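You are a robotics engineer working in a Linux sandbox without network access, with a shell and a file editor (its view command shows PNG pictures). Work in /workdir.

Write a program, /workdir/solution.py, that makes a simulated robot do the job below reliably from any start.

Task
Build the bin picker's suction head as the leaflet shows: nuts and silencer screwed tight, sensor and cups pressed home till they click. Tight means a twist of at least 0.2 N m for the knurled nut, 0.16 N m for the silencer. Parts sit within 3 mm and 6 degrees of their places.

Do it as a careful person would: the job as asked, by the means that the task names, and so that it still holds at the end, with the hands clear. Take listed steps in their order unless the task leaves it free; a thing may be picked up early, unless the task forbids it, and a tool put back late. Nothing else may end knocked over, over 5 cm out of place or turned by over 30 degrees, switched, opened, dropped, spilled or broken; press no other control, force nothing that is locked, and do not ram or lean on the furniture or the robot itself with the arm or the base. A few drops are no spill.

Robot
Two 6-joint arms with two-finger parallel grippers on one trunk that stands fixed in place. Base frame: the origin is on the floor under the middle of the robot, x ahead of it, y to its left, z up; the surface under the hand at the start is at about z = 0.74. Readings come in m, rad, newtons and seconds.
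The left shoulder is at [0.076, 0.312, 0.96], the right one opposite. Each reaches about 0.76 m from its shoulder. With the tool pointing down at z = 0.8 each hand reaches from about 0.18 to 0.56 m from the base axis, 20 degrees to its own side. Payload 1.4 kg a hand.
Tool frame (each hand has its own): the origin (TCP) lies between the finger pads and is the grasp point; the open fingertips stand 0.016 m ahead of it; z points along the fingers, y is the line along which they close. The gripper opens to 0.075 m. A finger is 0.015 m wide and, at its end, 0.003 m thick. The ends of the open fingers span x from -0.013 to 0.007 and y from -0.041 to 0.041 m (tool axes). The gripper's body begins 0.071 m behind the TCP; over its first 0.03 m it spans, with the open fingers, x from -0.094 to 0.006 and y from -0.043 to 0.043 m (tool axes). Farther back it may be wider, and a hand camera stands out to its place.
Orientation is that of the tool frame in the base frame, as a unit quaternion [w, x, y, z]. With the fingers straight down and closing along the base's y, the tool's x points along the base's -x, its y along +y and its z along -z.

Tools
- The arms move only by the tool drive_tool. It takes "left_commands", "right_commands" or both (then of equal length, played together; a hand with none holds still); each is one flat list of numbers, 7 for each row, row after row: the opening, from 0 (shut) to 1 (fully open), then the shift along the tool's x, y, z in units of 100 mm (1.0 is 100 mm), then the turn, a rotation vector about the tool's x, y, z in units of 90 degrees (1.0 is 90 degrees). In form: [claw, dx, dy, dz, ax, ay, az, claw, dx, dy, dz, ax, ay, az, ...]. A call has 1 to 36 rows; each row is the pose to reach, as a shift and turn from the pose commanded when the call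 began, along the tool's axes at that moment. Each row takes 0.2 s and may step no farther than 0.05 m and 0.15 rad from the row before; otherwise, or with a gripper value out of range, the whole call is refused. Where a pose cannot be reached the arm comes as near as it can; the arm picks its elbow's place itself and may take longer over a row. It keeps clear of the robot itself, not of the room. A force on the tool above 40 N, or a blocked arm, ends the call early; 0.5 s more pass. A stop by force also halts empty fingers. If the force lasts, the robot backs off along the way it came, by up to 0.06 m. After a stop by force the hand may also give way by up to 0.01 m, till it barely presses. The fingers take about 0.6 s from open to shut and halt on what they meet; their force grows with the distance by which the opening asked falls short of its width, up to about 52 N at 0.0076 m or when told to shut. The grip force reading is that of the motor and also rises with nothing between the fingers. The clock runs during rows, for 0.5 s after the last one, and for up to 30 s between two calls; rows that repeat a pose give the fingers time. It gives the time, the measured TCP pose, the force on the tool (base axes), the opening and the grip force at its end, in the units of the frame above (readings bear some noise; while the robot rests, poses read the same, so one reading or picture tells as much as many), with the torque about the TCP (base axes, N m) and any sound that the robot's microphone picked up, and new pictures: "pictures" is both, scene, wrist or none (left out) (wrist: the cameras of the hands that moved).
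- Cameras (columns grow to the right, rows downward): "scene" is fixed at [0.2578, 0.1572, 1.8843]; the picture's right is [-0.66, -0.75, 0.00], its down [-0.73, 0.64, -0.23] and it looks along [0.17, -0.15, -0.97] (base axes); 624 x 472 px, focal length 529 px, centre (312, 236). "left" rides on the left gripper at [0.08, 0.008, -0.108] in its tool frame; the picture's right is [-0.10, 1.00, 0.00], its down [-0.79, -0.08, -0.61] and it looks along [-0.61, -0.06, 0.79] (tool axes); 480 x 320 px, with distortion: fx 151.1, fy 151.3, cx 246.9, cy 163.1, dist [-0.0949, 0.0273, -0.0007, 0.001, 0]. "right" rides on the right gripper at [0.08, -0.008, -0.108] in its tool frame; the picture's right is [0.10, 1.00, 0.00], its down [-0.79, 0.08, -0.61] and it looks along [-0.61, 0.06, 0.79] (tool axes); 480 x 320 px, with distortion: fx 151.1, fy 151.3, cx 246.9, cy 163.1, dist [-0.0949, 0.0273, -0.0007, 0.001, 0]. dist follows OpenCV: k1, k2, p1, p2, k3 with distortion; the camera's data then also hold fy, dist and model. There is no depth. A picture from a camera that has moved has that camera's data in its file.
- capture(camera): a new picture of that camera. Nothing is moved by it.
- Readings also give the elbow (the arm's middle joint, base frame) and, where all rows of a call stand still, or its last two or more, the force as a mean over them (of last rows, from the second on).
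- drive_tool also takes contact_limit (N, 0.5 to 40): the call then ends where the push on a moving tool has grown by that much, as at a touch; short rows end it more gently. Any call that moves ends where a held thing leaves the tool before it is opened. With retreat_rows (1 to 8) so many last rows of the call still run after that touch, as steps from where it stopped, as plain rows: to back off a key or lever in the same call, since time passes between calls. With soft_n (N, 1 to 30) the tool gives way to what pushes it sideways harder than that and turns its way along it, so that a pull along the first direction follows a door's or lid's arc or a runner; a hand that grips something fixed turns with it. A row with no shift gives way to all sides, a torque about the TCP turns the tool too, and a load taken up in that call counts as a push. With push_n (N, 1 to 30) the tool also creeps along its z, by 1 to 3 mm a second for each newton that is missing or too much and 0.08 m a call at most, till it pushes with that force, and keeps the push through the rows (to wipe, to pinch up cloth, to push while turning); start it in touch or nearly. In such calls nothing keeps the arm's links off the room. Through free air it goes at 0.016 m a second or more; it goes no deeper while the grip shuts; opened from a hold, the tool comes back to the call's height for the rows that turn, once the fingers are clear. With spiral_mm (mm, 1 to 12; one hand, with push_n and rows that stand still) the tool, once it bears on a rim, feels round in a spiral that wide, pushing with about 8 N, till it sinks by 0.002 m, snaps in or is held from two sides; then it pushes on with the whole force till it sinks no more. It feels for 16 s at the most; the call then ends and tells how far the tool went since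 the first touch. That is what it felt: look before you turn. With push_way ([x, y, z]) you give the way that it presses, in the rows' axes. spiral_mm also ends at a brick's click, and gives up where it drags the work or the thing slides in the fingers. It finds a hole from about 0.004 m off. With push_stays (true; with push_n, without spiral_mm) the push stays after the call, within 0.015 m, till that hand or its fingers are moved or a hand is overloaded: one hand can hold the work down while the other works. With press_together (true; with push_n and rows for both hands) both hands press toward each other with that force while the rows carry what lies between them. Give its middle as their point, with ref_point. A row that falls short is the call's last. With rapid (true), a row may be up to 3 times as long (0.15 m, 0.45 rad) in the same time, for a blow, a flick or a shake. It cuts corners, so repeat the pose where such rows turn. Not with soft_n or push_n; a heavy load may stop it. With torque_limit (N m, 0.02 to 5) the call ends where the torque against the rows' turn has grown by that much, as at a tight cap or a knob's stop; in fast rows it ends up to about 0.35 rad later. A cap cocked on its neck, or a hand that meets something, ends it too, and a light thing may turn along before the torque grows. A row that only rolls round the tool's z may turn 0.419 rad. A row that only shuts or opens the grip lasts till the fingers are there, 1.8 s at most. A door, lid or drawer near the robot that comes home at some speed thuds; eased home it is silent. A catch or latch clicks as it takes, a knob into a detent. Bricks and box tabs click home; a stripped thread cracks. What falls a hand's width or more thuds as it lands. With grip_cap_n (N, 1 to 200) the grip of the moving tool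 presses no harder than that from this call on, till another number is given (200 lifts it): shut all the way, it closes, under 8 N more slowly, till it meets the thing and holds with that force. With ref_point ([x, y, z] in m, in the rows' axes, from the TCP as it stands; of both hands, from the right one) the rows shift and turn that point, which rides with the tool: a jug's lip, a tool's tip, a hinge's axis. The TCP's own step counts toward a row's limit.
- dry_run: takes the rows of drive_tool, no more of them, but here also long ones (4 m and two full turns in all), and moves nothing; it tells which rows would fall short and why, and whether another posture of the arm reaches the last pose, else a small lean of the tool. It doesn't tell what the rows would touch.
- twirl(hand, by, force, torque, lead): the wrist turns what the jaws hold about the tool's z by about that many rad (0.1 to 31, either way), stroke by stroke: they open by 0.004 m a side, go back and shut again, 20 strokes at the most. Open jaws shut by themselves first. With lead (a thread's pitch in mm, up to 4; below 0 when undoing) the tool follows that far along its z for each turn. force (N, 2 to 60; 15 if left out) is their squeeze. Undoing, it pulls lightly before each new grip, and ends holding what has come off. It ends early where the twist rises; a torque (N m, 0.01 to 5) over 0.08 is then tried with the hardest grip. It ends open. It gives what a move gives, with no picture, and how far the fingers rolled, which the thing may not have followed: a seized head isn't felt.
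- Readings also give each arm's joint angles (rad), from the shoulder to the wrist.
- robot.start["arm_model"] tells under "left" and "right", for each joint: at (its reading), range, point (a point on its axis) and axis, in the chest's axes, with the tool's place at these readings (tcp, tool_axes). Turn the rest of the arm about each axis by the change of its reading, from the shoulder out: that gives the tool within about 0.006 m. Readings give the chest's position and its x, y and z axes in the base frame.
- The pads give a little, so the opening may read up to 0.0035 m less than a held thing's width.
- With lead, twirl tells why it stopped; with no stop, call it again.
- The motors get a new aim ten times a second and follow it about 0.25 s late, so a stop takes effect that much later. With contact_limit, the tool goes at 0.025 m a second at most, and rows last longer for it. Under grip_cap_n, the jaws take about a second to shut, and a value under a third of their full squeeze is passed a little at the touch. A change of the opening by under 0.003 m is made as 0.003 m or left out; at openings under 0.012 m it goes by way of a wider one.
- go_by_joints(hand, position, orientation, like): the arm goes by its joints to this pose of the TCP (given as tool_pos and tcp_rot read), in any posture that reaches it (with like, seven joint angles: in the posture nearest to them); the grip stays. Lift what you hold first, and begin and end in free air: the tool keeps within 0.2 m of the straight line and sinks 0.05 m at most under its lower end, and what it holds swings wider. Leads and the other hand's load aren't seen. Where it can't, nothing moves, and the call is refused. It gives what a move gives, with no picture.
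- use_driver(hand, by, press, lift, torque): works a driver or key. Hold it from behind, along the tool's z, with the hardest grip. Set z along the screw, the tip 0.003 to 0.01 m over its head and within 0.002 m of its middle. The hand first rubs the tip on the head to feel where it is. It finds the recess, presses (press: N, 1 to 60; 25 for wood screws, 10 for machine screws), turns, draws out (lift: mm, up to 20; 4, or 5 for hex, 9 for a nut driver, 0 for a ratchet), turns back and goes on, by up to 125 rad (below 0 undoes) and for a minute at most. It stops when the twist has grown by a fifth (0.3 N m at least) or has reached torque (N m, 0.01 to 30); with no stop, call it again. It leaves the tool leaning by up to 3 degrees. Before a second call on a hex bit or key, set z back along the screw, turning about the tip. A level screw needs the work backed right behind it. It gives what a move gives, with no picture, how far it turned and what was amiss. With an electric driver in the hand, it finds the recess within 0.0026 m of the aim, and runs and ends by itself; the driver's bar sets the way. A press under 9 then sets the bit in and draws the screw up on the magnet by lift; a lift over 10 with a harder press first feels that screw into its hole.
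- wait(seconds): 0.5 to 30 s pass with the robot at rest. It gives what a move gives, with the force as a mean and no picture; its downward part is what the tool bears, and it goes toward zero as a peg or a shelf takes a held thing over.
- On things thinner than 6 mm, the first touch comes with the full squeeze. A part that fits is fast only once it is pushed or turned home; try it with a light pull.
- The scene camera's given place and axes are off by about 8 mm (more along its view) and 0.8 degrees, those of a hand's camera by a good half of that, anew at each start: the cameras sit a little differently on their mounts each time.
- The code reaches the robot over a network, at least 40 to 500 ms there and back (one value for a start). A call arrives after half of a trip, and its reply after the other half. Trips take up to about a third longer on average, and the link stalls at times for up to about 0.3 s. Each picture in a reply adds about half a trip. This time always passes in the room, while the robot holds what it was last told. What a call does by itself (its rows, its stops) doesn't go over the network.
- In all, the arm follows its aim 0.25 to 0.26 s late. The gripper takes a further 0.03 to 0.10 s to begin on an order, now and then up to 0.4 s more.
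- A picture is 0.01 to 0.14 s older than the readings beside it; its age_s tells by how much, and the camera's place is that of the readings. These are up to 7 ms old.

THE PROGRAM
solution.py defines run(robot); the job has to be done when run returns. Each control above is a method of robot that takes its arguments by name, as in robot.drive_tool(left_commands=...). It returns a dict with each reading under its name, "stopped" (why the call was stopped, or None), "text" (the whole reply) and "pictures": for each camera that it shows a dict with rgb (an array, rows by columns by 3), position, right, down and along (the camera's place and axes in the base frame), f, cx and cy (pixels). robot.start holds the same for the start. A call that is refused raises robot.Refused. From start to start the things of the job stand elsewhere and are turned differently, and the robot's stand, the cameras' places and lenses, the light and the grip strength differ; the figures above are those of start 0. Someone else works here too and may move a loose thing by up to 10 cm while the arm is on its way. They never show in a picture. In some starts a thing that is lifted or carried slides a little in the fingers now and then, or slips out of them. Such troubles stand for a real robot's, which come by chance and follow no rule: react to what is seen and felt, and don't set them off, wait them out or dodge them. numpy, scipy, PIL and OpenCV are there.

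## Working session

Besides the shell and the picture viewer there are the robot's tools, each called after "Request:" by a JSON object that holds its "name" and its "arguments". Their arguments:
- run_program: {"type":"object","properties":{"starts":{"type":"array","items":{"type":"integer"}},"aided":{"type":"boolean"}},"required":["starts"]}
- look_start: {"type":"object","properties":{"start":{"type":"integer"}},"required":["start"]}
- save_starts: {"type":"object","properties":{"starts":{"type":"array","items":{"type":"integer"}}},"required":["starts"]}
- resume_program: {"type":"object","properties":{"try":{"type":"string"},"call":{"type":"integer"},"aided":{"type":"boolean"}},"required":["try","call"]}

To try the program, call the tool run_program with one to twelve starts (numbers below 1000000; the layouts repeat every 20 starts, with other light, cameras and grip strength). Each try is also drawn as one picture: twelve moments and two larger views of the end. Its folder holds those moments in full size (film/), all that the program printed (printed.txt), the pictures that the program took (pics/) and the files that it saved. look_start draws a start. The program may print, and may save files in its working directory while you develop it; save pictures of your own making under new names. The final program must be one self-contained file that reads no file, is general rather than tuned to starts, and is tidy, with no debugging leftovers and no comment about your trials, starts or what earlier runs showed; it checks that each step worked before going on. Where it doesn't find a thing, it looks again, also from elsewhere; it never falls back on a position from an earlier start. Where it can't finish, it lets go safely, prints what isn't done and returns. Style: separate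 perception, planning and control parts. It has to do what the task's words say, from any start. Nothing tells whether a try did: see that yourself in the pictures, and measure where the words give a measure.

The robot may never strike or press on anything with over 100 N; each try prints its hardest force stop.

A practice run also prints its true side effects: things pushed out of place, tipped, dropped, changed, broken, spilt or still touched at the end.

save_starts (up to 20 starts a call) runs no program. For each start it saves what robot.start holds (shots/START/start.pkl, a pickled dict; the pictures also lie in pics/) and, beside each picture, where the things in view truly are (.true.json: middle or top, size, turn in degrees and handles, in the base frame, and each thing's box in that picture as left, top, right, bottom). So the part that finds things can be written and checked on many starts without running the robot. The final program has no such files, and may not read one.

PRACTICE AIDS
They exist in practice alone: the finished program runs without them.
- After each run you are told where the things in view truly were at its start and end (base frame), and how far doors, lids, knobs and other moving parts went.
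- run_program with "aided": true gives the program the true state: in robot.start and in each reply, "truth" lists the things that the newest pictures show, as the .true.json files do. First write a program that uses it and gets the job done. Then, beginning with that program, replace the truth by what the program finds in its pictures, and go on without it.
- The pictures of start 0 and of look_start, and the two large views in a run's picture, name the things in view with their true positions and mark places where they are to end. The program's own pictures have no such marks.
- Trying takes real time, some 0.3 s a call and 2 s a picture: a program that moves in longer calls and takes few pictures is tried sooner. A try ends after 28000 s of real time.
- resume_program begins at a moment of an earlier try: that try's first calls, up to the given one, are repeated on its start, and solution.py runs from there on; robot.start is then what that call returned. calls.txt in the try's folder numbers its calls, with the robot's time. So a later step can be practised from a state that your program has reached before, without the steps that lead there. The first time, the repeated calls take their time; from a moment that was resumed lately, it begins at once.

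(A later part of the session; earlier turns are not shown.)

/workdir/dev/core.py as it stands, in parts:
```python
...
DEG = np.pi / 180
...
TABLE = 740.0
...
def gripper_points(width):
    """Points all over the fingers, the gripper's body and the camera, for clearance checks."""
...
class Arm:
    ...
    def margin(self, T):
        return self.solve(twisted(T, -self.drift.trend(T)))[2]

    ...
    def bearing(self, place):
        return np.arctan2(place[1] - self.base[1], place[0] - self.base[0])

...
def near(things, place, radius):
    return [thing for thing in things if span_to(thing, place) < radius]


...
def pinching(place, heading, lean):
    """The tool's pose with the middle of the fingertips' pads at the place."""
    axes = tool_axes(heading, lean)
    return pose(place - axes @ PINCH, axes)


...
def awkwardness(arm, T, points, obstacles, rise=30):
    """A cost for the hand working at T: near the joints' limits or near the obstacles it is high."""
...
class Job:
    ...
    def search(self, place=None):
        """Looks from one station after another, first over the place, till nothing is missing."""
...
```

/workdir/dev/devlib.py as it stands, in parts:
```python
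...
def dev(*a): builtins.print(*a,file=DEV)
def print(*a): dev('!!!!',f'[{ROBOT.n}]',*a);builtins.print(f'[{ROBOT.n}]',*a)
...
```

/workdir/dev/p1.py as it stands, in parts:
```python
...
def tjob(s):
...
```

```bash
cd /workdir; grep -l "left the tool\|has left the" runs/*/dev.txt runs/*/printed.txt 2>/dev/null | sort -u; for f in $(grep -l "left the tool\|has left the" runs/*/dev.txt); do echo == $f; grep -B7 "!!!!.*\(left the tool\|has left the\)" $f | grep "pick \|STOP\|!!!!" | cut -c1-200; done; ls runs | wc -l; ls runs | tail -60 | tr '\n' ' '
```

```text
runs/011_start10/printed.txt
runs/019_start0/dev.txt
runs/019_start0/printed.txt
runs/019_start1/dev.txt
runs/019_start1/printed.txt
runs/019_start2/dev.txt
runs/019_start2/printed.txt
runs/019_start6/dev.txt
runs/019_start6/printed.txt
runs/019_start8/dev.txt
runs/019_start8/printed.txt
runs/022_start0/dev.txt
runs/022_start0/printed.txt
runs/022_start1/dev.txt
runs/022_start1/printed.txt
runs/022_start10/dev.txt
runs/022_start10/printed.txt
runs/022_start12/dev.txt
runs/022_start12/printed.txt
runs/022_start13/dev.txt
runs/022_start13/printed.txt
runs/022_start6/dev.txt
runs/022_start6/printed.txt
runs/022_start8/dev.txt
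runs/022_start8/printed.txt
runs/022_start9/dev.txt
runs/022_start9/printed.txt
runs/024_start17/dev.txt
runs/024_start17/printed.txt
runs/024_start8/dev.txt
runs/024_start8/printed.txt
runs/026_start8/dev.txt
runs/026_start8/printed.txt
runs/033_start113/dev.txt
runs/033_start113/printed.txt
runs/033_start116/dev.txt
runs/033_start116/printed.txt
== runs/019_start0/dev.txt
---- pick plate [586.2 405.3 754.0] l c=1.0 ln=38 h=-0>
[62] l pick q=0.95 sur=[0.0 0.1 0.0] plate:0.76 w=48.1 F=[-0.7 0.2 0.7] Mz=-0.08 TRUE=[581 405 769] 0/-90 e-t=[-0.1 0.1 0.2]
[63] l move w=0.0 F=[-2.5 -0.8 -0.8] Mz=0.03 off=[30.3 332.1 25.5] [0.6 -3.9 -0.2] STOP stopped in row 10 (left hand): the held thing left the tool; the commanded pose is now the measured one
!!!! [63] Trying again, as the left arm was stopped: stopped in row 10 (left hand): the held thing left the tool; the commanded pose is now the measured one.
[127] l screw_down w=0.0 F=[0.4 0.0 -1.0] Mz=-0.03 off=[8.7 -8.8 11.1] [-2.5 -2.2 10.8] STOP stopped in row 16 (left hand): the held thing left the tool; the commanded pose is now the measured one
!!!! [127] Trying again, as the left arm was stopped: stopped in row 16 (left hand): the held thing left the tool; the commanded pose is now the measured one.
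== runs/019_start1/dev.txt
[138] l screw_down w=0.4 F=[-3.0 -1.2 0.2] Mz=-0.04 off=[8.4 -16.7 7.8] [-3.4 -2.1 -1.3] STOP stopped in row 19 (left hand): the held thing left the tool; the commanded pose is now the measured one
!!!! [138] Trying again, as the left arm was stopped: stopped in row 19 (left hand): the held thing left the tool; the commanded pose is now the measured one.
== runs/019_start2/dev.txt
[131] l screw_down w=0.0 F=[-2.6 1.3 0.6] Mz=-0.03 off=[8.5 -14.8 6.1] [-3.2 -2.3 0.6] STOP stopped in row 17 (left hand): the held thing left the tool; the commanded pose is now the measured one
!!!! [131] Trying again, as the left arm was stopped: stopped in row 17 (left hand): the held thing left the tool; the commanded pose is now the measured one.
== runs/019_start6/dev.txt
[142] l screw_down w=0.0 F=[0.1 -0.6 0.3] Mz=0.01 off=[8.7 -16.1 9.4] [-3.3 -2.2 -1.0] STOP stopped in row 18 (left hand): the held thing left the tool; the commanded pose is now the measured one
!!!! [142] Trying again, as the left arm was stopped: stopped in row 18 (left hand): the held thing left the tool; the commanded pose is now the measured one.
== runs/019_start8/dev.txt
[124] l screw_down w=0.0 F=[-3.9 -1.7 -0.1] Mz=0.01 off=[8.2 -16.3 8.6] [-3.8 -2.3 -1.4] STOP stopped in row 19 (left hand): the held thing left the tool; the commanded pose is now the measured one
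!!!! [124] Trying again, as the left arm was stopped: stopped in row 19 (left hand): the held thing left the tool; the commanded pose is now the measured one.
== runs/022_start0/dev.txt
[139] l screw_down w=0.0 F=[-0.6 -0.3 0.4] Mz=-0.01 off=[8.4 -6.3 10.9] [-2.0 -2.1 16.9] STOP stopped in row 15 (left hand): the held thing left the tool; the commanded pose is now the measured one
!!!! [139] Trying again, as the left arm was stopped: stopped in row 15 (left hand): the held thing left the tool; the commanded pose is now the measured one.
[147] l screw_down w=0.0 F=[-2.5 -2.3 1.4] Mz=-0.02 off=[11.6 -14.6 11.3] [-3.0 -3.2 -1.5] STOP stopped in row 19 (left hand): the held thing left the tool; the commanded pose is now the measured one
!!!! [147] Trying again, as the left arm was stopped: stopped in row 19 (left hand): the held thing left the tool; the commanded pose is now the measured one.
[155] l screw_down w=0.0 F=[0.8 -0.7 -1.0] Mz=-0.02 off=[12.8 -13.4 11.6] [-3.0 -3.4 8.4] STOP stopped in row 16 (left hand): the held thing left the tool; the commanded pose is now the measured one
!!!! [155] Trying again, as the left arm was stopped: stopped in row 16 (left hand): the held thing left the tool; the commanded pose is now the measured one.
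[160] l screw_down w=0.0 F=[-1.4 -0.9 0.6] Mz=-0.02 off=[13.3 -14.2 10.3] [-3.1 -3.5 10.1] STOP stopped in row 16 (left hand): the held thing left the tool; the commanded pose is now the measured one
!!!! [160] Trying again, as the left arm was stopped: stopped in row 16 (left hand): the held thing left the tool; the commanded pose is now the measured one.
[165] l screw_down w=0.0 F=[0.4 0.0 -0.3] Mz=-0.04 off=[11.1 -13.2 12.2] [-2.8 -2.8 10.2] STOP stopped in row 16 (left hand): the held thing left the tool; the commanded pose is now the measured one
!!!! [165] Trying again, as the left arm was stopped: stopped in row 16 (left hand): the held thing left the tool; the commanded pose is now the measured one.
[170] l screw_down w=0.0 F=[0.0 -0.9 -0.8] Mz=-0.04 off=[12.0 -11.1 12.4] [-3.1 -3.1 8.7] STOP stopped in row 16 (left hand): the held thing left the tool; the commanded pose is now the measured one
!!!! [170] Stopped, as the left arm was stopped: stopped in row 16 (left hand): the held thing left the tool; the commanded pose is now the measured one. Not done: [('nut', 104), ('nut', -104), ('sile
== runs/022_start1/dev.txt
[153] l screw_down w=0.0 F=[0.4 0.3 0.4] Mz=-0.01 off=[13.6 -12.1 10.9] [-3.1 -3.1 16.6] STOP stopped in row 15 (left hand): the held thing left the tool; the commanded pose is now the measured one
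!!!! [153] Trying again, as the left arm was stopped: stopped in row 15 (left hand): the held thing left the tool; the commanded pose is now the measured one.
[159] l screw_down w=0.0 F=[0.7 0.0 -0.3] Mz=0.01 off=[18.8 -7.4 10.0] [-3.4 -3.8 44.2] STOP stopped in row 12 (left hand): the held thing left the tool; the commanded pose is now the measured one
!!!! [159] Trying again, as the left arm was stopped: stopped in row 12 (left hand): the held thing left the tool; the commanded pose is now the measured one.
[167] l screw_down w=0.7 F=[0.7 -1.3 -0.9] Mz=-0.04 off=[15.0 -13.9 9.7] [-3.8 -3.2 24.0] STOP stopped in row 14 (left hand): the held thing left the tool; the commanded pose is now the measured one
!!!! [167] Trying again, as the left arm was stopped: stopped in row 14 (left hand): the held thing left the tool; the commanded pose is now the measured one.
[173] l screw_down w=0.0 F=[-9.6 1.4 -0.4] Mz=-0.07 off=[12.7 -13.4 8.1] [-3.3 -2.7 16.4] STOP stopped in row 15 (left hand): the held thing left the tool; the commanded pose is now the measured one
!!!! [173] Trying again, as the left arm was stopped: stopped in row 15 (left hand): the held thing left the tool; the commanded pose is now the measured one.
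[181] l screw_down w=0.0 F=[0.2 0.5 -0.3] Mz=-0.01 off=[15.3 -7.7 12.0] [-3.3 -2.6 46.3] STOP stopped in row 12 (left hand): the held thing left the tool; the commanded pose is now the measured one
!!!! [181] Trying again, as the left arm was stopped: stopped in row 12 (left hand): the held thing left the tool; the commanded pose is now the measured one.
[188] l screw_down w=0.0 F=[0.0 -0.8 -0.9] Mz=0.04 off=[14.0 -6.5 11.9] [-2.5 -3.0 44.6] STOP stopped in row 12 (left hand): the held thing left the tool; the commanded pose is now the measured one
!!!! [188] Stopped, as the left arm was stopped: stopped in row 12 (left hand): the held thing left the tool; the commanded pose is now the measured one. Not done: [('nut', 104), ('nut', -104), ('sile
== runs/022_start10/dev.txt
[122] l screw_down w=0.0 F=[-2.4 -1.9 0.4] Mz=-0.01 off=[6.5 -17.7 7.7] [-4.1 -1.9 -1.7] STOP stopped in row 19 (left hand): the held thing left the tool; the commanded pose is now the measured one
!!!! [122] Trying again, as the left arm was stopped: stopped in row 19 (left hand): the held thing left the tool; the commanded pose is now the measured one.
[127] l screw_down w=0.0 F=[-0.9 -0.2 0.2] Mz=-0.04 off=[7.9 -18.4 7.7] [-3.7 -2.0 -1.5] STOP stopped in row 18 (left hand): the held thing left the tool; the commanded pose is now the measured one
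!!!! [127] Trying again, as the left arm was stopped: stopped in row 18 (left hand): the held thing left the tool; the commanded pose is now the measured one.
[133] l screw_down w=0.0 F=[-3.2 -2.1 1.3] Mz=-0.03 off=[7.3 -18.0 7.6] [-3.6 -2.1 -1.7] STOP stopped in row 19 (left hand): the held thing left the tool; the commanded pose is now the measured one
!!!! [133] Trying again, as the left arm was stopped: stopped in row 19 (left hand): the held thing left the tool; the commanded pose is now the measured one.
[141] l screw_down w=0.0 F=[0.2 0.2 -0.2] Mz=0.01 off=[11.8 -7.0 11.3] [-2.6 -2.7 38.4] STOP stopped in row 13 (left hand): the held thing left the tool; the commanded pose is now the measured one
!!!! [141] Trying again, as the left arm was stopped: stopped in row 13 (left hand): the held thing left the tool; the commanded pose is now the measured one.
[147] l screw_down w=0.0 F=[0.2 0.1 -0.1] Mz=-0.02 off=[18.0 -6.2 10.7] [-2.3 -4.1 33.0] STOP stopped in row 13 (left hand): the held thing left the tool; the commanded pose is now the measured one
!!!! [147] Trying again, as the left arm was stopped: stopped in row 13 (left hand): the held thing left the tool; the commanded pose is now the measured one.
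== runs/022_start12/dev.txt
[142] l screw_down w=0.0 F=[-0.3 -0.6 -0.4] Mz=-0.04 off=[10.8 -14.6 9.4] [-3.2 -2.9 2.1] STOP stopped in row 17 (left hand): the held thing left the tool; the commanded pose is now the measured one
!!!! [142] Trying again, as the left arm was stopped: stopped in row 17 (left hand): the held thing left the tool; the commanded pose is now the measured one.
[148] l screw_down w=0.0 F=[-0.1 -0.5 -0.5] Mz=-0.02 off=[16.2 -11.0 10.7] [-2.9 -3.6 22.4] STOP stopped in row 15 (left hand): the held thing left the tool; the commanded pose is now the measured one
!!!! [148] Trying again, as the left arm was stopped: stopped in row 15 (left hand): the held thing left the tool; the commanded pose is now the measured one.
[154] l screw_down w=0.0 F=[-0.1 -0.4 -0.4] Mz=-0.03 off=[11.2 -11.2 11.1] [-2.9 -2.3 26.1] STOP stopped in row 14 (left hand): the held thing left the tool; the commanded pose is now the measured one
!!!! [154] Trying again, as the left arm was stopped: stopped in row 14 (left hand): the held thing left the tool; the commanded pose is now the measured one.
[161] l screw_down w=0.0 F=[-1.0 0.7 0.0] Mz=0.00 off=[15.4 -11.2 10.5] [-3.0 -3.7 22.3] STOP stopped in row 15 (left hand): the held thing left the tool; the commanded pose is now the measured one
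!!!! [161] Trying again, as the left arm was stopped: stopped in row 15 (left hand): the held thing left the tool; the commanded pose is now the measured one.
[169] l screw_down w=0.0 F=[-0.3 -0.3 -0.8] Mz=-0.04 off=[9.1 -7.9 11.0] [-2.4 -2.2 24.3] STOP stopped in row 14 (left hand): the held thing left the tool; the commanded pose is now the measured one
!!!! [169] Trying again, as the left arm was stopped: stopped in row 14 (left hand): the held thing left the tool; the commanded pose is now the measured one.
[175] l screw_down w=0.0 F=[0.8 -0.1 -0.9] Mz=-0.05 off=[14.4 -12.5 11.0] [-3.0 -3.4 24.2] STOP stopped in row 14 (left hand): the held thing left the tool; the commanded pose is now the measured one
!!!! [175] Stopped, as the left arm was stopped: stopped in row 14 (left hand): the held thing left the tool; the commanded pose is now the measured one. Not done: [('nut', 104), ('nut', -104), ('sile
== runs/022_start13/dev.txt
---- pick nut [453.7 222.2 740.0] l c=4.2 ln=36 h=-11>[34, -66]
[84] l pick q=0.98 sur=[0.3 -0.2 -0.1] nut:0.64 w=25.8 F=[1.0 -0.3 -0.3] Mz=-0.01 TRUE=[456 221 748] 0/-84 e-t=[-0.5 0.8 -0.6]
[85] l move w=7.2 F=[-2.1 0.0 0.7] Mz=-0.04 off=[-80.8 45.0 3.5] [0.0 -0.6 3.2] STOP stopped in row 8 (left hand): the held thing left the tool; the commanded pose is now the measured one
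!!!! [85] Trying again, as the left arm was stopped: stopped in row 8 (left hand): the held thing left the tool; the commanded pose is now the measured one.
[139] l screw_down w=0.0 F=[-0.5 0.7 -0.2] Mz=-0.03 off=[8.4 -8.5 11.8] [-2.2 -2.0 14.7] STOP stopped in row 16 (left hand): the held thing left the tool; the commanded pose is now the measured one
!!!! [139] Trying again, as the left arm was stopped: stopped in row 16 (left hand): the held thing left the tool; the commanded pose is now the measured one.
[144] l screw_down w=0.0 F=[0.7 -0.4 -0.2] Mz=-0.06 off=[11.6 -13.6 11.0] [-3.0 -3.2 9.7] STOP stopped in row 16 (left hand): the held thing left the tool; the commanded pose is now the measured one
!!!! [144] Trying again, as the left arm was stopped: stopped in row 16 (left hand): the held thing left the tool; the commanded pose is now the measured one.
[150] l screw_down w=0.0 F=[0.7 0.2 0.8] Mz=-0.03 off=[12.1 -13.6 10.4] [-2.7 -3.3 12.1] STOP stopped in row 16 (left hand): the held thing left the tool; the commanded pose is now the measured one
!!!! [150] Trying again, as the left arm was stopped: stopped in row 16 (left hand): the held thing left the tool; the commanded pose is now the measured one.
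[155] l screw_down w=0.0 F=[1.0 -0.5 -0.4] Mz=-0.02 off=[12.4 -14.3 10.8] [-3.2 -3.3 8.1] STOP stopped in row 16 (left hand): the held thing left the tool; the commanded pose is now the measured one
!!!! [155] Trying again, as the left arm was stopped: stopped in row 16 (left hand): the held thing left the tool; the commanded pose is now the measured one.
[161] l screw_down w=0.0 F=[1.5 0.0 -0.1] Mz=-0.06 off=[12.1 -14.4 10.0] [-3.1 -3.5 10.0] STOP stopped in row 16 (left hand): the held thing left the tool; the commanded pose is now the measured one
!!!! [161] Stopped, as the left arm was stopped: stopped in row 16 (left hand): the held thing left the tool; the commanded pose is now the measured one. Not done: [('nut', 104), ('nut', -104), ('sile
== runs/022_start6/dev.txt
[131] l screw_down w=0.0 F=[0.1 -0.2 -0.1] Mz=-0.02 off=[6.2 -7.7 10.8] [-2.1 -1.6 -0.8] STOP stopped in row 18 (left hand): the held thing left the tool; the commanded pose is now the measured one
!!!! [131] Trying again, as the left arm was stopped: stopped in row 18 (left hand): the held thing left the tool; the commanded pose is now the measured one.
[138] l screw_down w=0.0 F=[0.2 0.0 -0.4] Mz=-0.01 off=[14.6 -12.0 9.9] [-3.0 -3.4 24.2] STOP stopped in row 14 (left hand): the held thing left the tool; the commanded pose is now the measured one
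!!!! [138] Trying again, as the left arm was stopped: stopped in row 14 (left hand): the held thing left the tool; the commanded pose is now the measured one.
[146] l screw_down w=0.0 F=[0.6 -0.7 0.0] Mz=-0.07 off=[15.1 -12.3 9.8] [-3.1 -3.4 24.2] STOP stopped in row 14 (left hand): the held thing left the tool; the commanded pose is now the measured one
!!!! [146] Trying again, as the left arm was stopped: stopped in row 14 (left hand): the held thing left the tool; the commanded pose is now the measured one.
[153] l screw_down w=0.0 F=[10.1 -2.4 -2.6] Mz=-0.08 off=[12.6 -11.6 6.8] [-2.7 -3.5 24.3] STOP stopped in row 14 (left hand): the held thing left the tool; the commanded pose is now the measured one
!!!! [153] Trying again, as the left arm was stopped: stopped in row 14 (left hand): the held thing left the tool; the commanded pose is now the measured one.
[161] l screw_down w=0.0 F=[1.3 -0.8 -1.0] Mz=-0.02 off=[11.3 -10.2 11.7] [-3.0 -2.3 24.4] STOP stopped in row 14 (left hand): the held thing left the tool; the commanded pose is now the measured one
!!!! [161] Trying again, as the left arm was stopped: stopped in row 14 (left hand): the held thing left the tool; the commanded pose is now the measured one.
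[169] l screw_down w=0.0 F=[-2.6 -1.8 -0.4] Mz=-0.04 off=[11.5 -9.6 6.9] [-2.4 -2.7 22.8] STOP stopped in row 15 (left hand): the held thing left the tool; the commanded pose is now the measured one
!!!! [169] Stopped, as the left arm was stopped: stopped in row 15 (left hand): the held thing left the tool; the commanded pose is now the measured one. Not done: [('nut', 104), ('nut', -104), ('sile
== runs/022_start8/dev.txt
[133] l screw_down w=0.0 F=[0.2 -0.8 -0.7] Mz=0.00 off=[8.4 -12.3 10.2] [-3.0 -2.3 2.7] STOP stopped in row 17 (left hand): the held thing left the tool; the commanded pose is now the measured one
!!!! [133] Trying again, as the left arm was stopped: stopped in row 17 (left hand): the held thing left the tool; the commanded pose is now the measured one.
[138] l screw_down w=0.0 F=[-10.2 1.7 -0.9] Mz=0.08 off=[15.3 -8.0 4.3] [-2.6 -3.1 33.6] STOP stopped in row 14 (left hand): the held thing left the tool; the commanded pose is now the measured one
!!!! [138] Trying again, as the left arm was stopped: stopped in row 14 (left hand): the held thing left the tool; the commanded pose is now the measured one.
[145] l screw_down w=0.0 F=[-0.1 0.6 -0.4] Mz=-0.04 off=[15.5 -12.6 9.4] [-3.7 -3.4 28.4] STOP stopped in row 14 (left hand): the held thing left the tool; the commanded pose is now the measured one
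!!!! [145] Trying again, as the left arm was stopped: stopped in row 14 (left hand): the held thing left the tool; the commanded pose is now the measured one.
[150] l screw_down w=0.0 F=[-0.2 -0.5 0.6] Mz=-0.04 off=[15.4 -12.8 9.8] [-2.6 -3.7 16.4] STOP stopped in row 15 (left hand): the held thing left the tool; the commanded pose is now the measured one
!!!! [150] Trying again, as the left arm was stopped: stopped in row 15 (left hand): the held thing left the tool; the commanded pose is now the measured one.
[155] l screw_down w=0.0 F=[-0.2 -0.2 0.1] Mz=-0.01 off=[13.0 -12.4 12.0] [-3.1 -2.8 26.1] STOP stopped in row 14 (left hand): the held thing left the tool; the commanded pose is now the measured one
!!!! [155] Trying again, as the left arm was stopped: stopped in row 14 (left hand): the held thing left the tool; the commanded pose is now the measured one.
[160] l screw_down w=0.0 F=[0.2 0.1 -0.3] Mz=-0.02 off=[15.3 -13.6 9.6] [-3.1 -3.6 18.4] STOP stopped in row 15 (left hand): the held thing left the tool; the commanded pose is now the measured one
!!!! [160] Stopped, as the left arm was stopped: stopped in row 15 (left hand): the held thing left the tool; the commanded pose is now the measured one. Not done: [('nut', 104), ('nut', -104), ('sile
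== runs/022_start9/dev.txt
[193] r screw_down w=0.0 F=[-7.0 -3.3 2.9] Mz=0.01 off=[-10.9 3.6 11.0] [-0.8 1.5 1.4] STOP stopped in row 19 (right hand): the held thing left the tool; the commanded pose is now the measured one
!!!! [193] Trying again, as the right arm was stopped: stopped in row 19 (right hand): the held thing left the tool; the commanded pose is now the measured one.
== runs/024_start17/dev.txt
[78] l pick q=0.94 sur=[0.3 -0.2 0.0] nut:0.77 w=26.2 F=[-0.3 0.5 0.2] Mz=-0.03 TRUE=[394 109 748] 0/-111 e-t=[-1.1 -0.9 -0.8]
[79] l move w=0.0 F=[2.9 -3.2 0.0] Mz=0.06 off=[-103.4 -23.0 1.4] [-0.1 -0.4 -8.0] STOP stopped in row 9 (left hand): the held thing left the tool; the commanded pose is now the measured one
!!!! [79] Trying again, as the left arm was stopped: stopped in row 9 (left hand): the held thing left the tool; the commanded pose is now the measured one.
== runs/024_start8/dev.txt
---- pick nut [396.4 88.5 740.0] r c=5.0 ln=42 h=49>[76, -24]
[172] r pick q=0.96 sur=[-0.1 0.2 -0.4] nut:0.67 w=26.3 F=[0.2 0.8 0.6] Mz=0.01 TRUE=[395  89 748] 0/-61 e-t=[-0.4 -0.4 -0.8]
[173] r move w=0.0 F=[0.4 0.7 0.5] Mz=0.00 off=[-144.0 121.8 9.1] [0.5 -0.4 19.7] STOP stopped in row 8 (right hand): the held thing left the tool; the commanded pose is now the measured one
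!!!! [173] Trying again, as the right arm was stopped: stopped in row 8 (right hand): the held thing left the tool; the commanded pose is now the measured one.
== runs/026_start8/dev.txt
== runs/033_start113/dev.txt
---- pick nut [451.6 97.8 740.0] r c=4.8 ln=42 h=45>[76, -24]
[156] r pick q=0.84 sur=[-0.1 -0.7 0.3] nut:0.60 w=25.6 F=[-0.0 0.1 0.9] Mz=0.04 TRUE=[453  96 748] 0/-59 e-t=[-1.3 0.2 -0.5]
[157] r move w=0.0 F=[0.3 0.5 0.2] Mz=0.01 off=[-114.2 147.3 -3.1] [0.2 -0.3 19.1] STOP stopped in row 9 (right hand): the held thing left the tool; the commanded pose is now the measured one
!!!! [157] Trying again, as the right arm was stopped: stopped in row 9 (right hand): the held thing left the tool; the commanded pose is now the measured one.
== runs/033_start116/dev.txt
[92] l pick q=0.96 sur=[0.6 0.5 -0.4] nut:0.61 w=25.6 F=[1.9 -0.3 -0.1] Mz=-0.02 TRUE=[477 106 748] 0/-97 e-t=[0.4 2.7 -0.8]
[93] l move w=0.0 F=[0.2 -0.5 0.3] Mz=-0.02 off=[-136.1 7.0 1.1] [-0.4 -1.0 -5.2] STOP stopped in row 7 (left hand): the held thing left the tool; the commanded pose is now the measured one
!!!! [93] Trying again, as the left arm was stopped: stopped in row 7 (left hand): the held thing left the tool; the commanded pose is now the measured one.
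103
020_start16 021_start16 022_start0 022_start1 022_start10 022_start11 022_start12 022_start13 022_start2 022_start6 022_start8 022_start9 023_start5 024_start0 024_start1 024_start12 024_start13 024_start14 024_start16 024_start17 024_start6 024_start8 024_start9 026_start8 027_start8 028_start8 029_start25 029_start45 029_start5 029_start65 030_start45 030_start5 030_start65 030_start85 031_start45 031_start5 031_start65 031_start85 032_start100 032_start101 032_start102 032_start103 032_start104 032_start106 032_start107 032_start108 032_start5 032_start85 033_start109 033_start110 033_start111 033_start112 033_start113 033_start114 033_start115 033_start116 033_start117 033_start118 033_start119 033_start5 
```

```bash
cd /workdir; python3 - <<'E'
import json,glob
for f in sorted(glob.glob('shots/0/pics/*.true.json'))[:1]:
    for t in json.load(open(f)) if isinstance(json.load(open(f)),list) else json.load(open(f))['things']:
        print({k:v for k,v in t.items()})
E
cd dev; export OMP_NUM_THREADS=1; python3 replay.py 033_start113 3 4 "(170,90,310,220)" -154 -155 -156 -161 -162 -163
```

```text
{'name': 'filter cartridge', 'centre': [0.476, -0.18, 0.757], 'size': [0.018, 0.018, 0.026], 'yaw': -90.0, 'tilt': 0, 'foot_top_z': [0.744, 0.77], 'box': [45, 174, 59, 181]}
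{'name': 'filter cartridge', 'centre': [0.476, -0.264, 0.757], 'size': [0.018, 0.018, 0.026], 'yaw': -90.0, 'tilt': 0, 'foot_top_z': [0.744, 0.77], 'box': [16, 175, 33, 183]}
{'name': 'filter cartridge', 'centre': [0.476, -0.306, 0.757], 'size': [0.018, 0.018, 0.026], 'yaw': -90.0, 'tilt': 0, 'foot_top_z': [0.744, 0.77], 'box': [-1, 176, 17, 184]}
{'name': 'filter cartridge', 'centre': [0.476, -0.39, 0.757], 'size': [0.018, 0.018, 0.026], 'yaw': -90.0, 'tilt': 0, 'foot_top_z': [0.744, 0.77], 'box': [-42, 179, -17, 186]}
{'name': 'ejector nozzle', 'centre': [0.476, -0.222, 0.764], 'size': [0.013, 0.013, 0.04], 'yaw': -90.0, 'tilt': 0, 'foot_top_z': [0.744, 0.784], 'box': [27, 175, 45, 185]}
{'name': 'gasket', 'centre': [0.581, -0.305, 0.756], 'size': [0.24, 0.056, 0.004], 'yaw': -90.0, 'tilt': 0, 'foot_top_z': [0.754, 0.758], 'box': [1, 189, 77, 203]}
{'name': 'cup plate', 'centre': [0.581, 0.405, 0.769], 'size': [0.24, 0.056, 0.03], 'yaw': -90.0, 'tilt': 0, 'foot_top_z': [0.754, 0.784], 'box': [212, 178, 259, 195]}
{'name': 'knurled nut', 'centre': [0.474, 0.149, 0.748], 'size': [0.028, 0.028, 0.016], 'yaw': -90.0, 'tilt': 0, 'foot_top_z': [0.74, 0.756], 'box': [139, 164, 149, 172]}
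{'name': 'knurled nut', 'centre': [0.425, 0.202, 0.748], 'size': [0.028, 0.028, 0.016], 'yaw': -63.0, 'tilt': 0, 'foot_top_z': [0.74, 0.756], 'box': [147, 152, 158, 161]}
{'name': 'silencer', 'centre': [0.431, -0.02, 0.758], 'size': [0.032, 0.032, 0.036], 'yaw': -59.0, 'tilt': 0, 'foot_top_z': [0.74, 0.776], 'box': [77, 156, 97, 172]}
{'name': 'proximity sensor', 'centre': [0.476, -0.348, 0.766], 'size': [0.018, 0.018, 0.044], 'yaw': -90.0, 'tilt': 0, 'foot_top_z': [0.744, 0.788], 'box': [-34, 177, 1, 191]}
{'name': 'large suction cup', 'centre': [0.476, 0.478, 0.763], 'size': [0.036, 0.036, 0.034], 'yaw': -90.0, 'tilt': 0, 'foot_top_z': [0.746, 0.78], 'box': [238, 158, 249, 172]}
{'name': 'small suction cup', 'centre': [0.476, 0.416, 0.763], 'size': [0.027, 0.027, 0.034], 'yaw': -90.0, 'tilt': 0, 'foot_top_z': [0.746, 0.78], 'box': [219, 160, 228, 172]}
{'name': 'small suction cup', 'centre': [0.476, 0.292, 0.763], 'size': [0.027, 0.027, 0.034], 'yaw': -90.0, 'tilt': 0, 'foot_top_z': [0.746, 0.78], 'box': [179, 163, 189, 175]}
{'name': 'large suction cup', 'centre': [0.476, 0.354, 0.763], 'size': [0.036, 0.036, 0.034], 'yaw': -90.0, 'tilt': 0, 'foot_top_z': [0.746, 0.78]}
```

View /workdir/v/c.png

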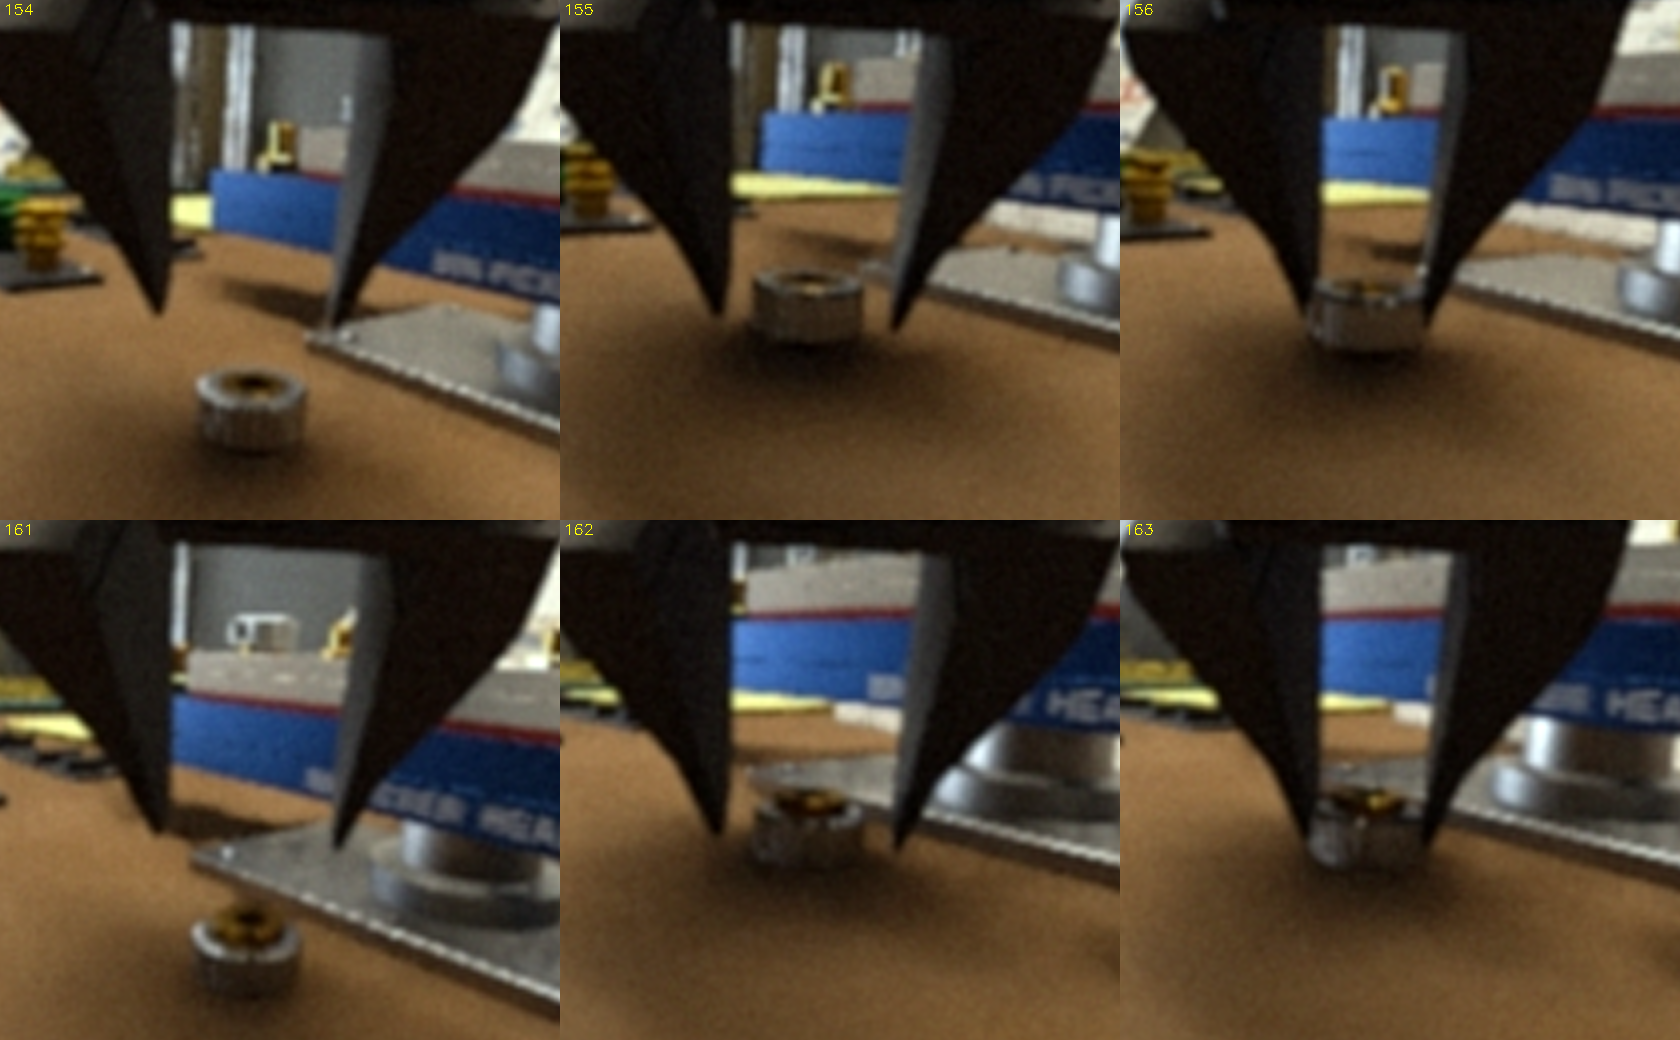

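```bash
cd /workdir; python3 - <<'E'
import pickle
for run,c in [('019_start0',63),('022_start13',85),('024_start17',79),('024_start8',173),('033_start113',157),('033_start116',93)]:
    L=pickle.load(open(f'/workdir/runs/{run}/log.pkl','rb'))[0]
    print(run)
    for i in range(c-1,c+4):
        t=L[i][2].get('truth') or []
        print('  ',i,[(x['name'][:5],[round(c*1000) for c in x['centre']],x['tilt']) for x in t if ('nut' in x['name'] and c!=63) or (c==63 and 'plate' in x['name'])],[round(v*1000) for v in L[i][2]['left_tool_pos']],[round(v*1000) for v in L[i][2]['right_tool_pos']],L[i][2].get('heard'))
E
```

```text
019_start0
   62 [('cup p', [581, 405, 769], 0)] [581, 399, 780] [343, -420, 950] None
   63 [('cup p', [579, 406, 769], 0)] [593, 379, 907] [343, -420, 950] None
   64 [('cup p', [579, 406, 769], 0)] [553, 371, 906] [343, -420, 950] None
   65 [('cup p', [579, 406, 769], 0)] [576, 404, 807] [343, -420, 950] None
   66 [('cup p', [579, 406, 769], 0)] [579, 400, 778] [343, -420, 950] None
022_start13
   84 [('knurl', [452, 97, 748], 0), ('knurl', [456, 221, 748], 0)] [454, 225, 749] [336, -416, 949] None
   85 [('knurl', [452, 97, 748], 0), ('knurl', [459, 238, 750], 13)] [485, 203, 867] [336, -416, 949] None
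   86 [('knurl', [452, 97, 748], 0), ('knurl', [460, 234, 748], 0)] [449, 212, 911] [336, -416, 949] None
   87 [('knurl', [452, 97, 748], 0), ('knurl', [460, 234, 748], 0)] [455, 237, 778] [336, -416, 949] None
   88 [('knurl', [452, 97, 748], 0), ('knurl', [460, 234, 748], 0)] [457, 237, 750] [336, -416, 949] None
024_start17
   78 [('knurl', [424, 41, 748], 0), ('knurl', [394, 109, 748], 0)] [392, 112, 760] [341, -420, 952] None
   79 [('knurl', [424, 41, 748], 0), ('knurl', [401, 108, 748], 0)] [462, 133, 875] [341, -421, 952] None
   80 [('knurl', [424, 41, 748], 0), ('knurl', [401, 108, 748], 0)] [429, 146, 915] [341, -421, 952] None
   81 [('knurl', [424, 41, 748], 0), ('knurl', [401, 108, 748], 0)] [395, 114, 790] [341, -421, 952] None
   82 [('knurl', [424, 41, 748], 0), ('knurl', [401, 108, 748], 0)] [396, 113, 760] [341, -421, 952] None
024_start8
   172 [('knurl', [395, 89, 748], 0), ('knurl', [566, 154, 832], 0)] [338, 426, 952] [394, 83, 759] None
   173 [('knurl', [397, 89, 748], 0), ('knurl', [566, 154, 832], 0)] [338, 426, 952] [419, 65, 880] None
   174 [('knurl', [397, 89, 748], 0), ('knurl', [566, 154, 832], 0)] [338, 426, 952] [341, -417, 956] None
   175 [('knurl', [397, 89, 748], 0), ('knurl', [566, 154, 832], 0)] [387, 88, 911] [341, -417, 957] None
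   176 [('knurl', [397, 89, 748], 0), ('knurl', [566, 154, 832], 0)] [337, 427, 951] [341, -417, 957] None
033_start113
   156 [('knurl', [453, 96, 748], 0), ('knurl', [566, 154, 832], 0)] [352, 412, 948] [452, 90, 760] None
   157 [('knurl', [477, 68, 748], 180), ('knurl', [566, 154, 832], 0)] [352, 412, 948] [452, 90, 871] None
   158 [('knurl', [477, 68, 748], 180), ('knurl', [566, 154, 832], 0)] [352, 412, 948] [333, -414, 957] None
   159 [('knurl', [477, 68, 748], 180), ('knurl', [566, 154, 832], 0)] [424, 122, 903] [333, -414, 957] None
   160 [('knurl', [477, 68, 748], 180), ('knurl', [566, 154, 832], 0)] [348, 412, 949] [333, -414, 957] None
033_start116
   92 [('knurl', [477, 106, 748], 0), ('knurl', [497, 57, 748], 0)] [473, 104, 763] [341, -421, 948] None
   93 [('knurl', [445, 46, 748], 180), ('knurl', [497, 57, 748], 0)] [477, 109, 876] [341, -421, 948] None
   94 [('knurl', [445, 46, 748], 180), ('knurl', [497, 57, 748], 0)] [444, 124, 918] [341, -421, 948] None
   95 [('knurl', [445, 46, 748], 180), ('knurl', [497, 57, 748], 0)] [490, 56, 792] [341, -421, 948] None
   96 [('knurl', [445, 46, 748], 180), ('knurl', [497, 57, 748], 0)] [495, 57, 766] [341, -421, 948] None
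```

```bash
cd /workdir; cat > dev/sl.py <<'E'
import re,glob,sys
for f in sorted(glob.glob('/workdir/runs/0[23]*/dev.txt')):
    run=f.split('/')[-2]
    if run[:3] not in sys.argv[1:]: continue
    kind=None;out=[];n=0
    for l in open(f):
        m=re.match(r'---- pick (\w+( cup)?)',l)
        if m: kind=m[1];n=0
        m=re.match(r'\[(\d+)\]',l)
        if m: call=m[1]
        m=re.search(r'load q=(\S+) moved=\[(.*?)\]',l)
        if m:
            n+=1;d=[float(x) for x in m[2].split()]
            if abs(d[2])>2 or abs(d[0])>2.5: out.append(f'{kind}@{call}#{n}:{d[0]:.0f},{d[2]:.1f}')
        if '!!!!' in l and 'left the' in l: out.append(f'{kind}@{call} OUT')
    print(run,' '.join(out[:14]))
E
python3 dev/sl.py 024 029 030 031 032 033
```

```text
024_start0 
024_start1 filter@25#1:0,2.8
024_start12 
024_start13 
024_start14 
024_start16 
024_start17 nozzle@14#3:0,3.2 nozzle@15#4:0,-3.2 nut@79 OUT
024_start6 
024_start8 filter@24#1:0,2.1 nut@173 OUT
024_start9 
029_start25 
029_start45 
029_start5 
029_start65 
030_start45 
030_start5 
030_start65 
030_start85 
031_start45 
031_start5 
031_start65 
031_start85 
032_start100 nozzle@14#1:0,-5.4
032_start101 
032_start102 
032_start103 
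032_start104 
032_start106 plate@65#1:1,-4.0
032_start107 
032_start108 
032_start5 
032_start85 
033_start109 
033_start110 
033_start111 
033_start112 nozzle@14#2:-0,2.2 nozzle@16#4:0,4.4 nozzle@19#6:0,2.8 nozzle@26#11:-0,2.7 nozzle@29#13:0,-2.5
033_start113 nut@157 OUT nut@164#1:0,-3.7
033_start114 
033_start115 
033_start116 nut@93 OUT
033_start117 
033_start118 
033_start119 
033_start5 
```

```bash
cd /workdir/dev; export OMP_NUM_THREADS=1; cat p1.py | head -30; python3 - <<'E'
import pickle
s=pickle.load(open('/workdir/shots/0/start.pkl','rb'))
print(s['arm_model']['left'])
E
grep -n "TRUE\|####\|!!!!" ../runs/026_start8/dev.txt | cut -c1-220 | head -20; cat ../runs/026_start8/printed.txt | head
```

```text
from replay import *
import time
NAMES={'filter cartridge':'filter','ejector nozzle':'nozzle','gasket':'gasket','cup plate':'plate','knurled nut':'nut','silencer':'silencer','proximity sensor':'sensor','large suction cup':'large cup','small suction cup':'small cup'}
def tjob(s):
    class Rb: start=pickle.load(open(f'/workdir/shots/{s}/start.pkl','rb'))
    job=Job(Rb);b=job.bench
    for t in pickle.load(open(f'/workdir/dev/truth{s}.pkl','rb')):
        k=NAMES.get(t['name'])
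        if k: b.things.append(Thing(k,pose([t['centre'][0]*1e3,t['centre'][1]*1e3,t['foot_top_z'][0]*1e3],rot(UP*(t['yaw']+90)*DEG))))
    o=np.array([50,-50,0])*(s==16)
    for k,p in(('manifold',(565.8,49.8)),('rack',(476,-285)),('tray',(476,385))): b.things.append(Thing(k,pose(np.r_[p,TABLE]+o)))
    return job
def desc(w): return f"{w.hand.side[0]} c={w.cost:.1f} ln={np.degrees(np.arccos(-w.grasp[2,2])):.0f} h={yaw_of(w.grasp)/DEG:.0f}>{'' if w.headings is None else np.degrees(w.headings).round().astype(int).tolist()}"
if __name__=='__main__':
  for s in map(int,sys.argv[1:]):
    job=tjob(s);b=job.bench;t0=time.time();o=[]
    while job.to_do:
        kind,y=job.to_do[0];part=PARTS[kind];seat,mouth=job.on_manifold(y,part.seat),job.on_manifold(y,part.mouth)
        places=sorted(p for k,p in job.to_do if k==kind);c=sorted((t for t in b.all(kind) if not t.fitted),key=lambda t:t.place[1])
        if len(c)==len(places):
          thing=c[places.index(y)]
          foot=shifted(mouth,-UP*(part.depth+1)) if part.finish=='drop' else seat;sc=part.finish=='screw'
          if s in(0,16) or sc:
            w=job.best_way(thing,foot,sc);x=f'{kind}{thing.place[:2].astype(int).tolist()} {desc(w)}'
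            if w.cost>job.EASY and not thing.long:
                spot=job.free_spot(thing);x+=f' RELAY {spot[:2,3].astype(int).tolist()} {desc(job.best_way(thing,spot))} | {desc(job.best_way(Thing(kind,spot),foot,sc))}'
            o.append(x)
          thing.T,thing.fitted=seat,True
        job.to_do.pop(0)
    print(s,f'{time.time()-t0:.0f}s',*o,sep='\n   ' if s in(0,16) else ' ;; ')
{'at': [-0.66567, 0.07208, 0.0, 1.69, 1.37078, 1.58336, -0.65816], 'range': [[-2.58309, 3.01942], [-1.53589, 2.05949], [0.0, 0.0], [0.03491, 3.05433], [-1.53589, 1.53589], [0.03491, 3.10669], [-2.05949, 2.05949]], 'point': [[0.06, 0.3, -0.0409], [0.0757, 0.3123, 0.0], [0.0757, 0.3123, 0.0], [0.0907, 0.3241, 0.2633], [0.2888, 0.4797, 0.2757], [0.3204, 0.5045, 0.202], [0.2893, 0.4806, 0.1664]], 'axis': [[0.0, 0.0, -1.0], [-0.6176, 0.7865, 0.0], [0.0, 0.0, 0.0], [-0.6176, 0.7865, 0.0], [-0.6176, 0.7865, 0.0], [0.7865, 0.6176, 0.0088], [0.0009, -0.0153, 0.9999]], 'slides': [False, False, False, False, False, False, False], 'tcp': [0.2452, 0.4823, 0.0354], 'tool_axes': [[-1.0, -0.0075, 0.0008], [-0.0075, 0.9999, 0.0153], [-0.0009, 0.0153, -0.9999]]}
3:[170] r move q=0.97 sur=[0.7 1.3 -2.5] nut:0.83 w=40.6 F=[0.5 1.5 1.0] Mz=-0.02 off=[0.7 -0.4 -4.7] [-0.5 -0.0 0.0] TRUE=[395  89 748] 0/-62 e-t=[-0.5 0.1 -0.4]
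4:[171] r settle q=0.96 sur=[0.1 0.1 -0.5] nut:0.72 w=40.6 F=[0.2 -1.0 0.5] Mz=0.01 off=[0.4 -0.4 -1.5] [-0.4 -0.2 -0.0] TRUE=[395  89 748] 0/-62 e-t=[-0.5 0.1 -0.8]
5:[172] r pick q=0.94 sur=[0.2 -0.2 -0.1] nut:0.73 w=26.4 F=[-0.5 -0.5 0.5] Mz=-0.01 TRUE=[395  89 748] 0/-62 e-t=[-0.4 0.1 -0.7]
8:######## recover () call 173 t=515 cpu=2 real=16
14:[178] r move q=1.00 sur=[-1.6 -1.4 -0.0] nut:0.00 w=41.3 F=[0.5 -0.3 0.5] Mz=0.00 off=[-4.6 -4.1 -3.1] [-0.5 0.4 0.3] TRUE=[447 -12 754] 90/-147 e-t=[-3.8 4.8 -6.4]
15:[178] r move q=1.00 sur=[-0.1 -0.1 0.0] nut:0.00 w=41.3 F=[0.5 -0.3 0.5] Mz=0.00 off=[-4.6 -4.1 -3.1] [-0.5 0.4 0.4] TRUE=[447 -12 754] 90/-147 e-t=[-3.8 4.8 -6.4]
16:######## recover () call 178 t=538 cpu=6 real=35
20:[181] l move q=0.48 sur=[0.2 0.1 2.4] nut:0.11 w=40.8 F=[-3.9 1.4 0.6] Mz=-0.06 off=[0.9 0.0 2.2] [-0.2 0.3 0.0] TRUE=[566 154 832] 0/-136 e-t=[119.7 20.0 -84.4]
21:[181] l move q=0.48 sur=[0.0 0.2 0.1] nut:0.20 w=40.8 F=[-3.9 1.4 0.6] Mz=-0.06 off=[0.9 0.2 2.3] [-0.2 0.2 0.1] TRUE=[566 154 832] 0/-136 e-t=[119.7 20.0 -84.4]
22:######## recover () call 181 t=553 cpu=8 real=48
81:######## end call 204 t=648 cpu=37 real=143
25 13 the right arm was stopped: stopped in row 8 (right hand): the held thing left the tool; the commanded pose is now the measured one []
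25 13 the nut is not where it was []
50 13 the nut is not where it was []
Traceback (most recent call last):
  File "solution.py", line 1669, in exp
    way=job.best_way(thing,seat,True);hand=way.hand;job.pick(way,thing);rest=thing.T;h=yaw_of(hand.true);o=[]
                                                    ~~~~~~~~^^^^^^^^^^^
  File "solution.py", line 1651, in g
    def g(self,*a,**k): before(self,*a,**k);return f(self,*a,**k)
                                                   ~^^^^^^^^^^^^^
```

View /workdir/start0/pics/000_scene.png

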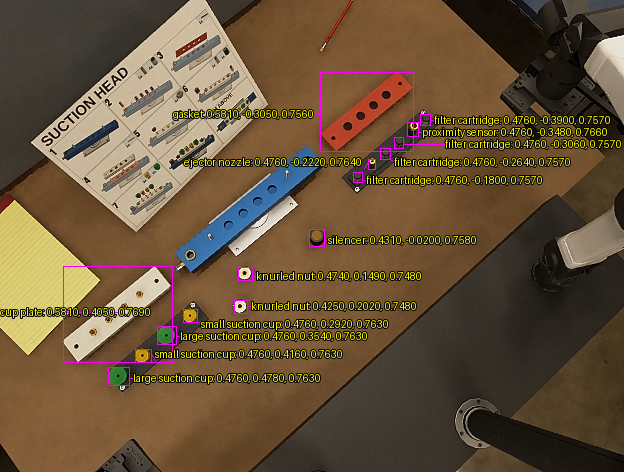

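```bash
cd /workdir/dev; export OMP_NUM_THREADS=1; cat > f1.py <<'E'
from p1 import *
job=tjob(0);b=job.bench;arm=job.hands[0].arm
obs=[t for t in b.things if t.kind not in('nut',)]
pts=gripper_points(38)
for x in (330,360,390,420,450,480):
    for y in (-50,0,50,100,150,200,250):
        out=[]
        for h in np.arange(-180,180,10):
            c=[awkwardness(arm,pinching(np.array([x,y,TABLE+z]),h*DEG,l*DEG),pts,near(obs,np.array([x,y,TABLE]),250)) for l,z in((-40,10),(5,14),(50,13.8))]
            m=min(arm.margin(pinching(np.array([x,y,TABLE+z]),h*DEG,l*DEG)) for l,z in((-40,10),(5,14),(50,13.8)))
            if max(c)<15: out.append(f'{h}:{max(c):.0f}/{m:.2f}')
        print(x,y,f'b={arm.bearing([x,y])/DEG:.0f}',*out)
E
python3 f1.py
```

```text
330 -50 b=-52 -140:3/0.19
330 0 b=-48 -130:2/0.29 -120:5/0.19 30:3/0.32 40:4/0.15
330 50 b=-43 -130:4/0.13 -120:2/0.38 -110:4/0.25 20:6/0.17 30:2/0.35 40:2/0.24
330 100 b=-37 -120:3/0.18 -110:1/0.43 -100:3/0.31 -90:6/0.18 20:5/0.22 30:2/0.36 40:1/0.35 50:5/0.11
330 150 b=-29 -110:2/0.20 -100:1/0.46 -90:2/0.37 -80:4/0.25 20:4/0.23 30:3/0.34 40:1/0.47 50:2/0.25
330 200 b=-20 -100:3/0.19 -90:1/0.45 -80:2/0.42 -70:3/0.29 -60:5/0.18 20:5/0.18 30:3/0.30 40:2/0.42 50:1/0.43 60:3/0.18
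330 250 b=-10 -90:3/0.17 -80:1/0.42 -70:2/0.39 -60:2/0.25 -50:4/0.13 40:4/0.26 50:1/0.40 60:1/0.40 70:4/0.15
360 -50 b=-49 -140:4/0.13
360 0 b=-45 -130:2/0.24 40:2/0.24
360 50 b=-40 -120:2/0.33 -110:5/0.21 30:5/0.20 40:2/0.34
360 100 b=-34 -120:4/0.14 -110:2/0.39 -100:4/0.27 30:5/0.22 40:2/0.39 50:2/0.21
360 150 b=-27 -110:3/0.18 -100:1/0.43 -90:3/0.31 -80:6/0.18 30:5/0.22 40:2/0.36 50:1/0.35 60:5/0.11
360 200 b=-18 -100:3/0.20 -90:1/0.45 -80:2/0.35 -70:4/0.23
360 250 b=-9 -90:2/0.20 -80:1/0.46 -70:2/0.38 -60:4/0.27 -50:6/0.17 70:2/0.23
390 -50 b=-47
390 0 b=-42 -130:5/0.19
390 50 b=-37 -120:2/0.28 40:5/0.26 50:3/0.18
390 100 b=-31 -120:5/0.11 -110:2/0.36 40:4/0.25 50:1/0.30
390 150 b=-24 -100:2/0.42 -90:4/0.25 40:5/0.23 50:2/0.40 60:3/0.19
390 200 b=-17 -100:3/0.20 -90:2/0.43 -80:4/0.28
390 250 b=-9 -90:2/0.23 -80:2/0.44 -70:3/0.29 -60:6/0.16
420 -50 b=-44
420 0 b=-40
420 50 b=-35
420 100 b=-29 60:4/0.13
420 150 b=-23 -90:6/0.15
420 200 b=-16 -90:2/0.36 -80:6/0.18
420 250 b=-8 -90:2/0.25 -80:2/0.35 -70:6/0.18
450 -50 b=-42
450 0 b=-38
450 50 b=-33
450 100 b=-27
450 150 b=-21
450 200 b=-14
450 250 b=-7
480 -50 b=-40
480 0 b=-36
480 50 b=-31
480 100 b=-25
480 150 b=-20
480 200 b=-13
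480 250 b=-7
```

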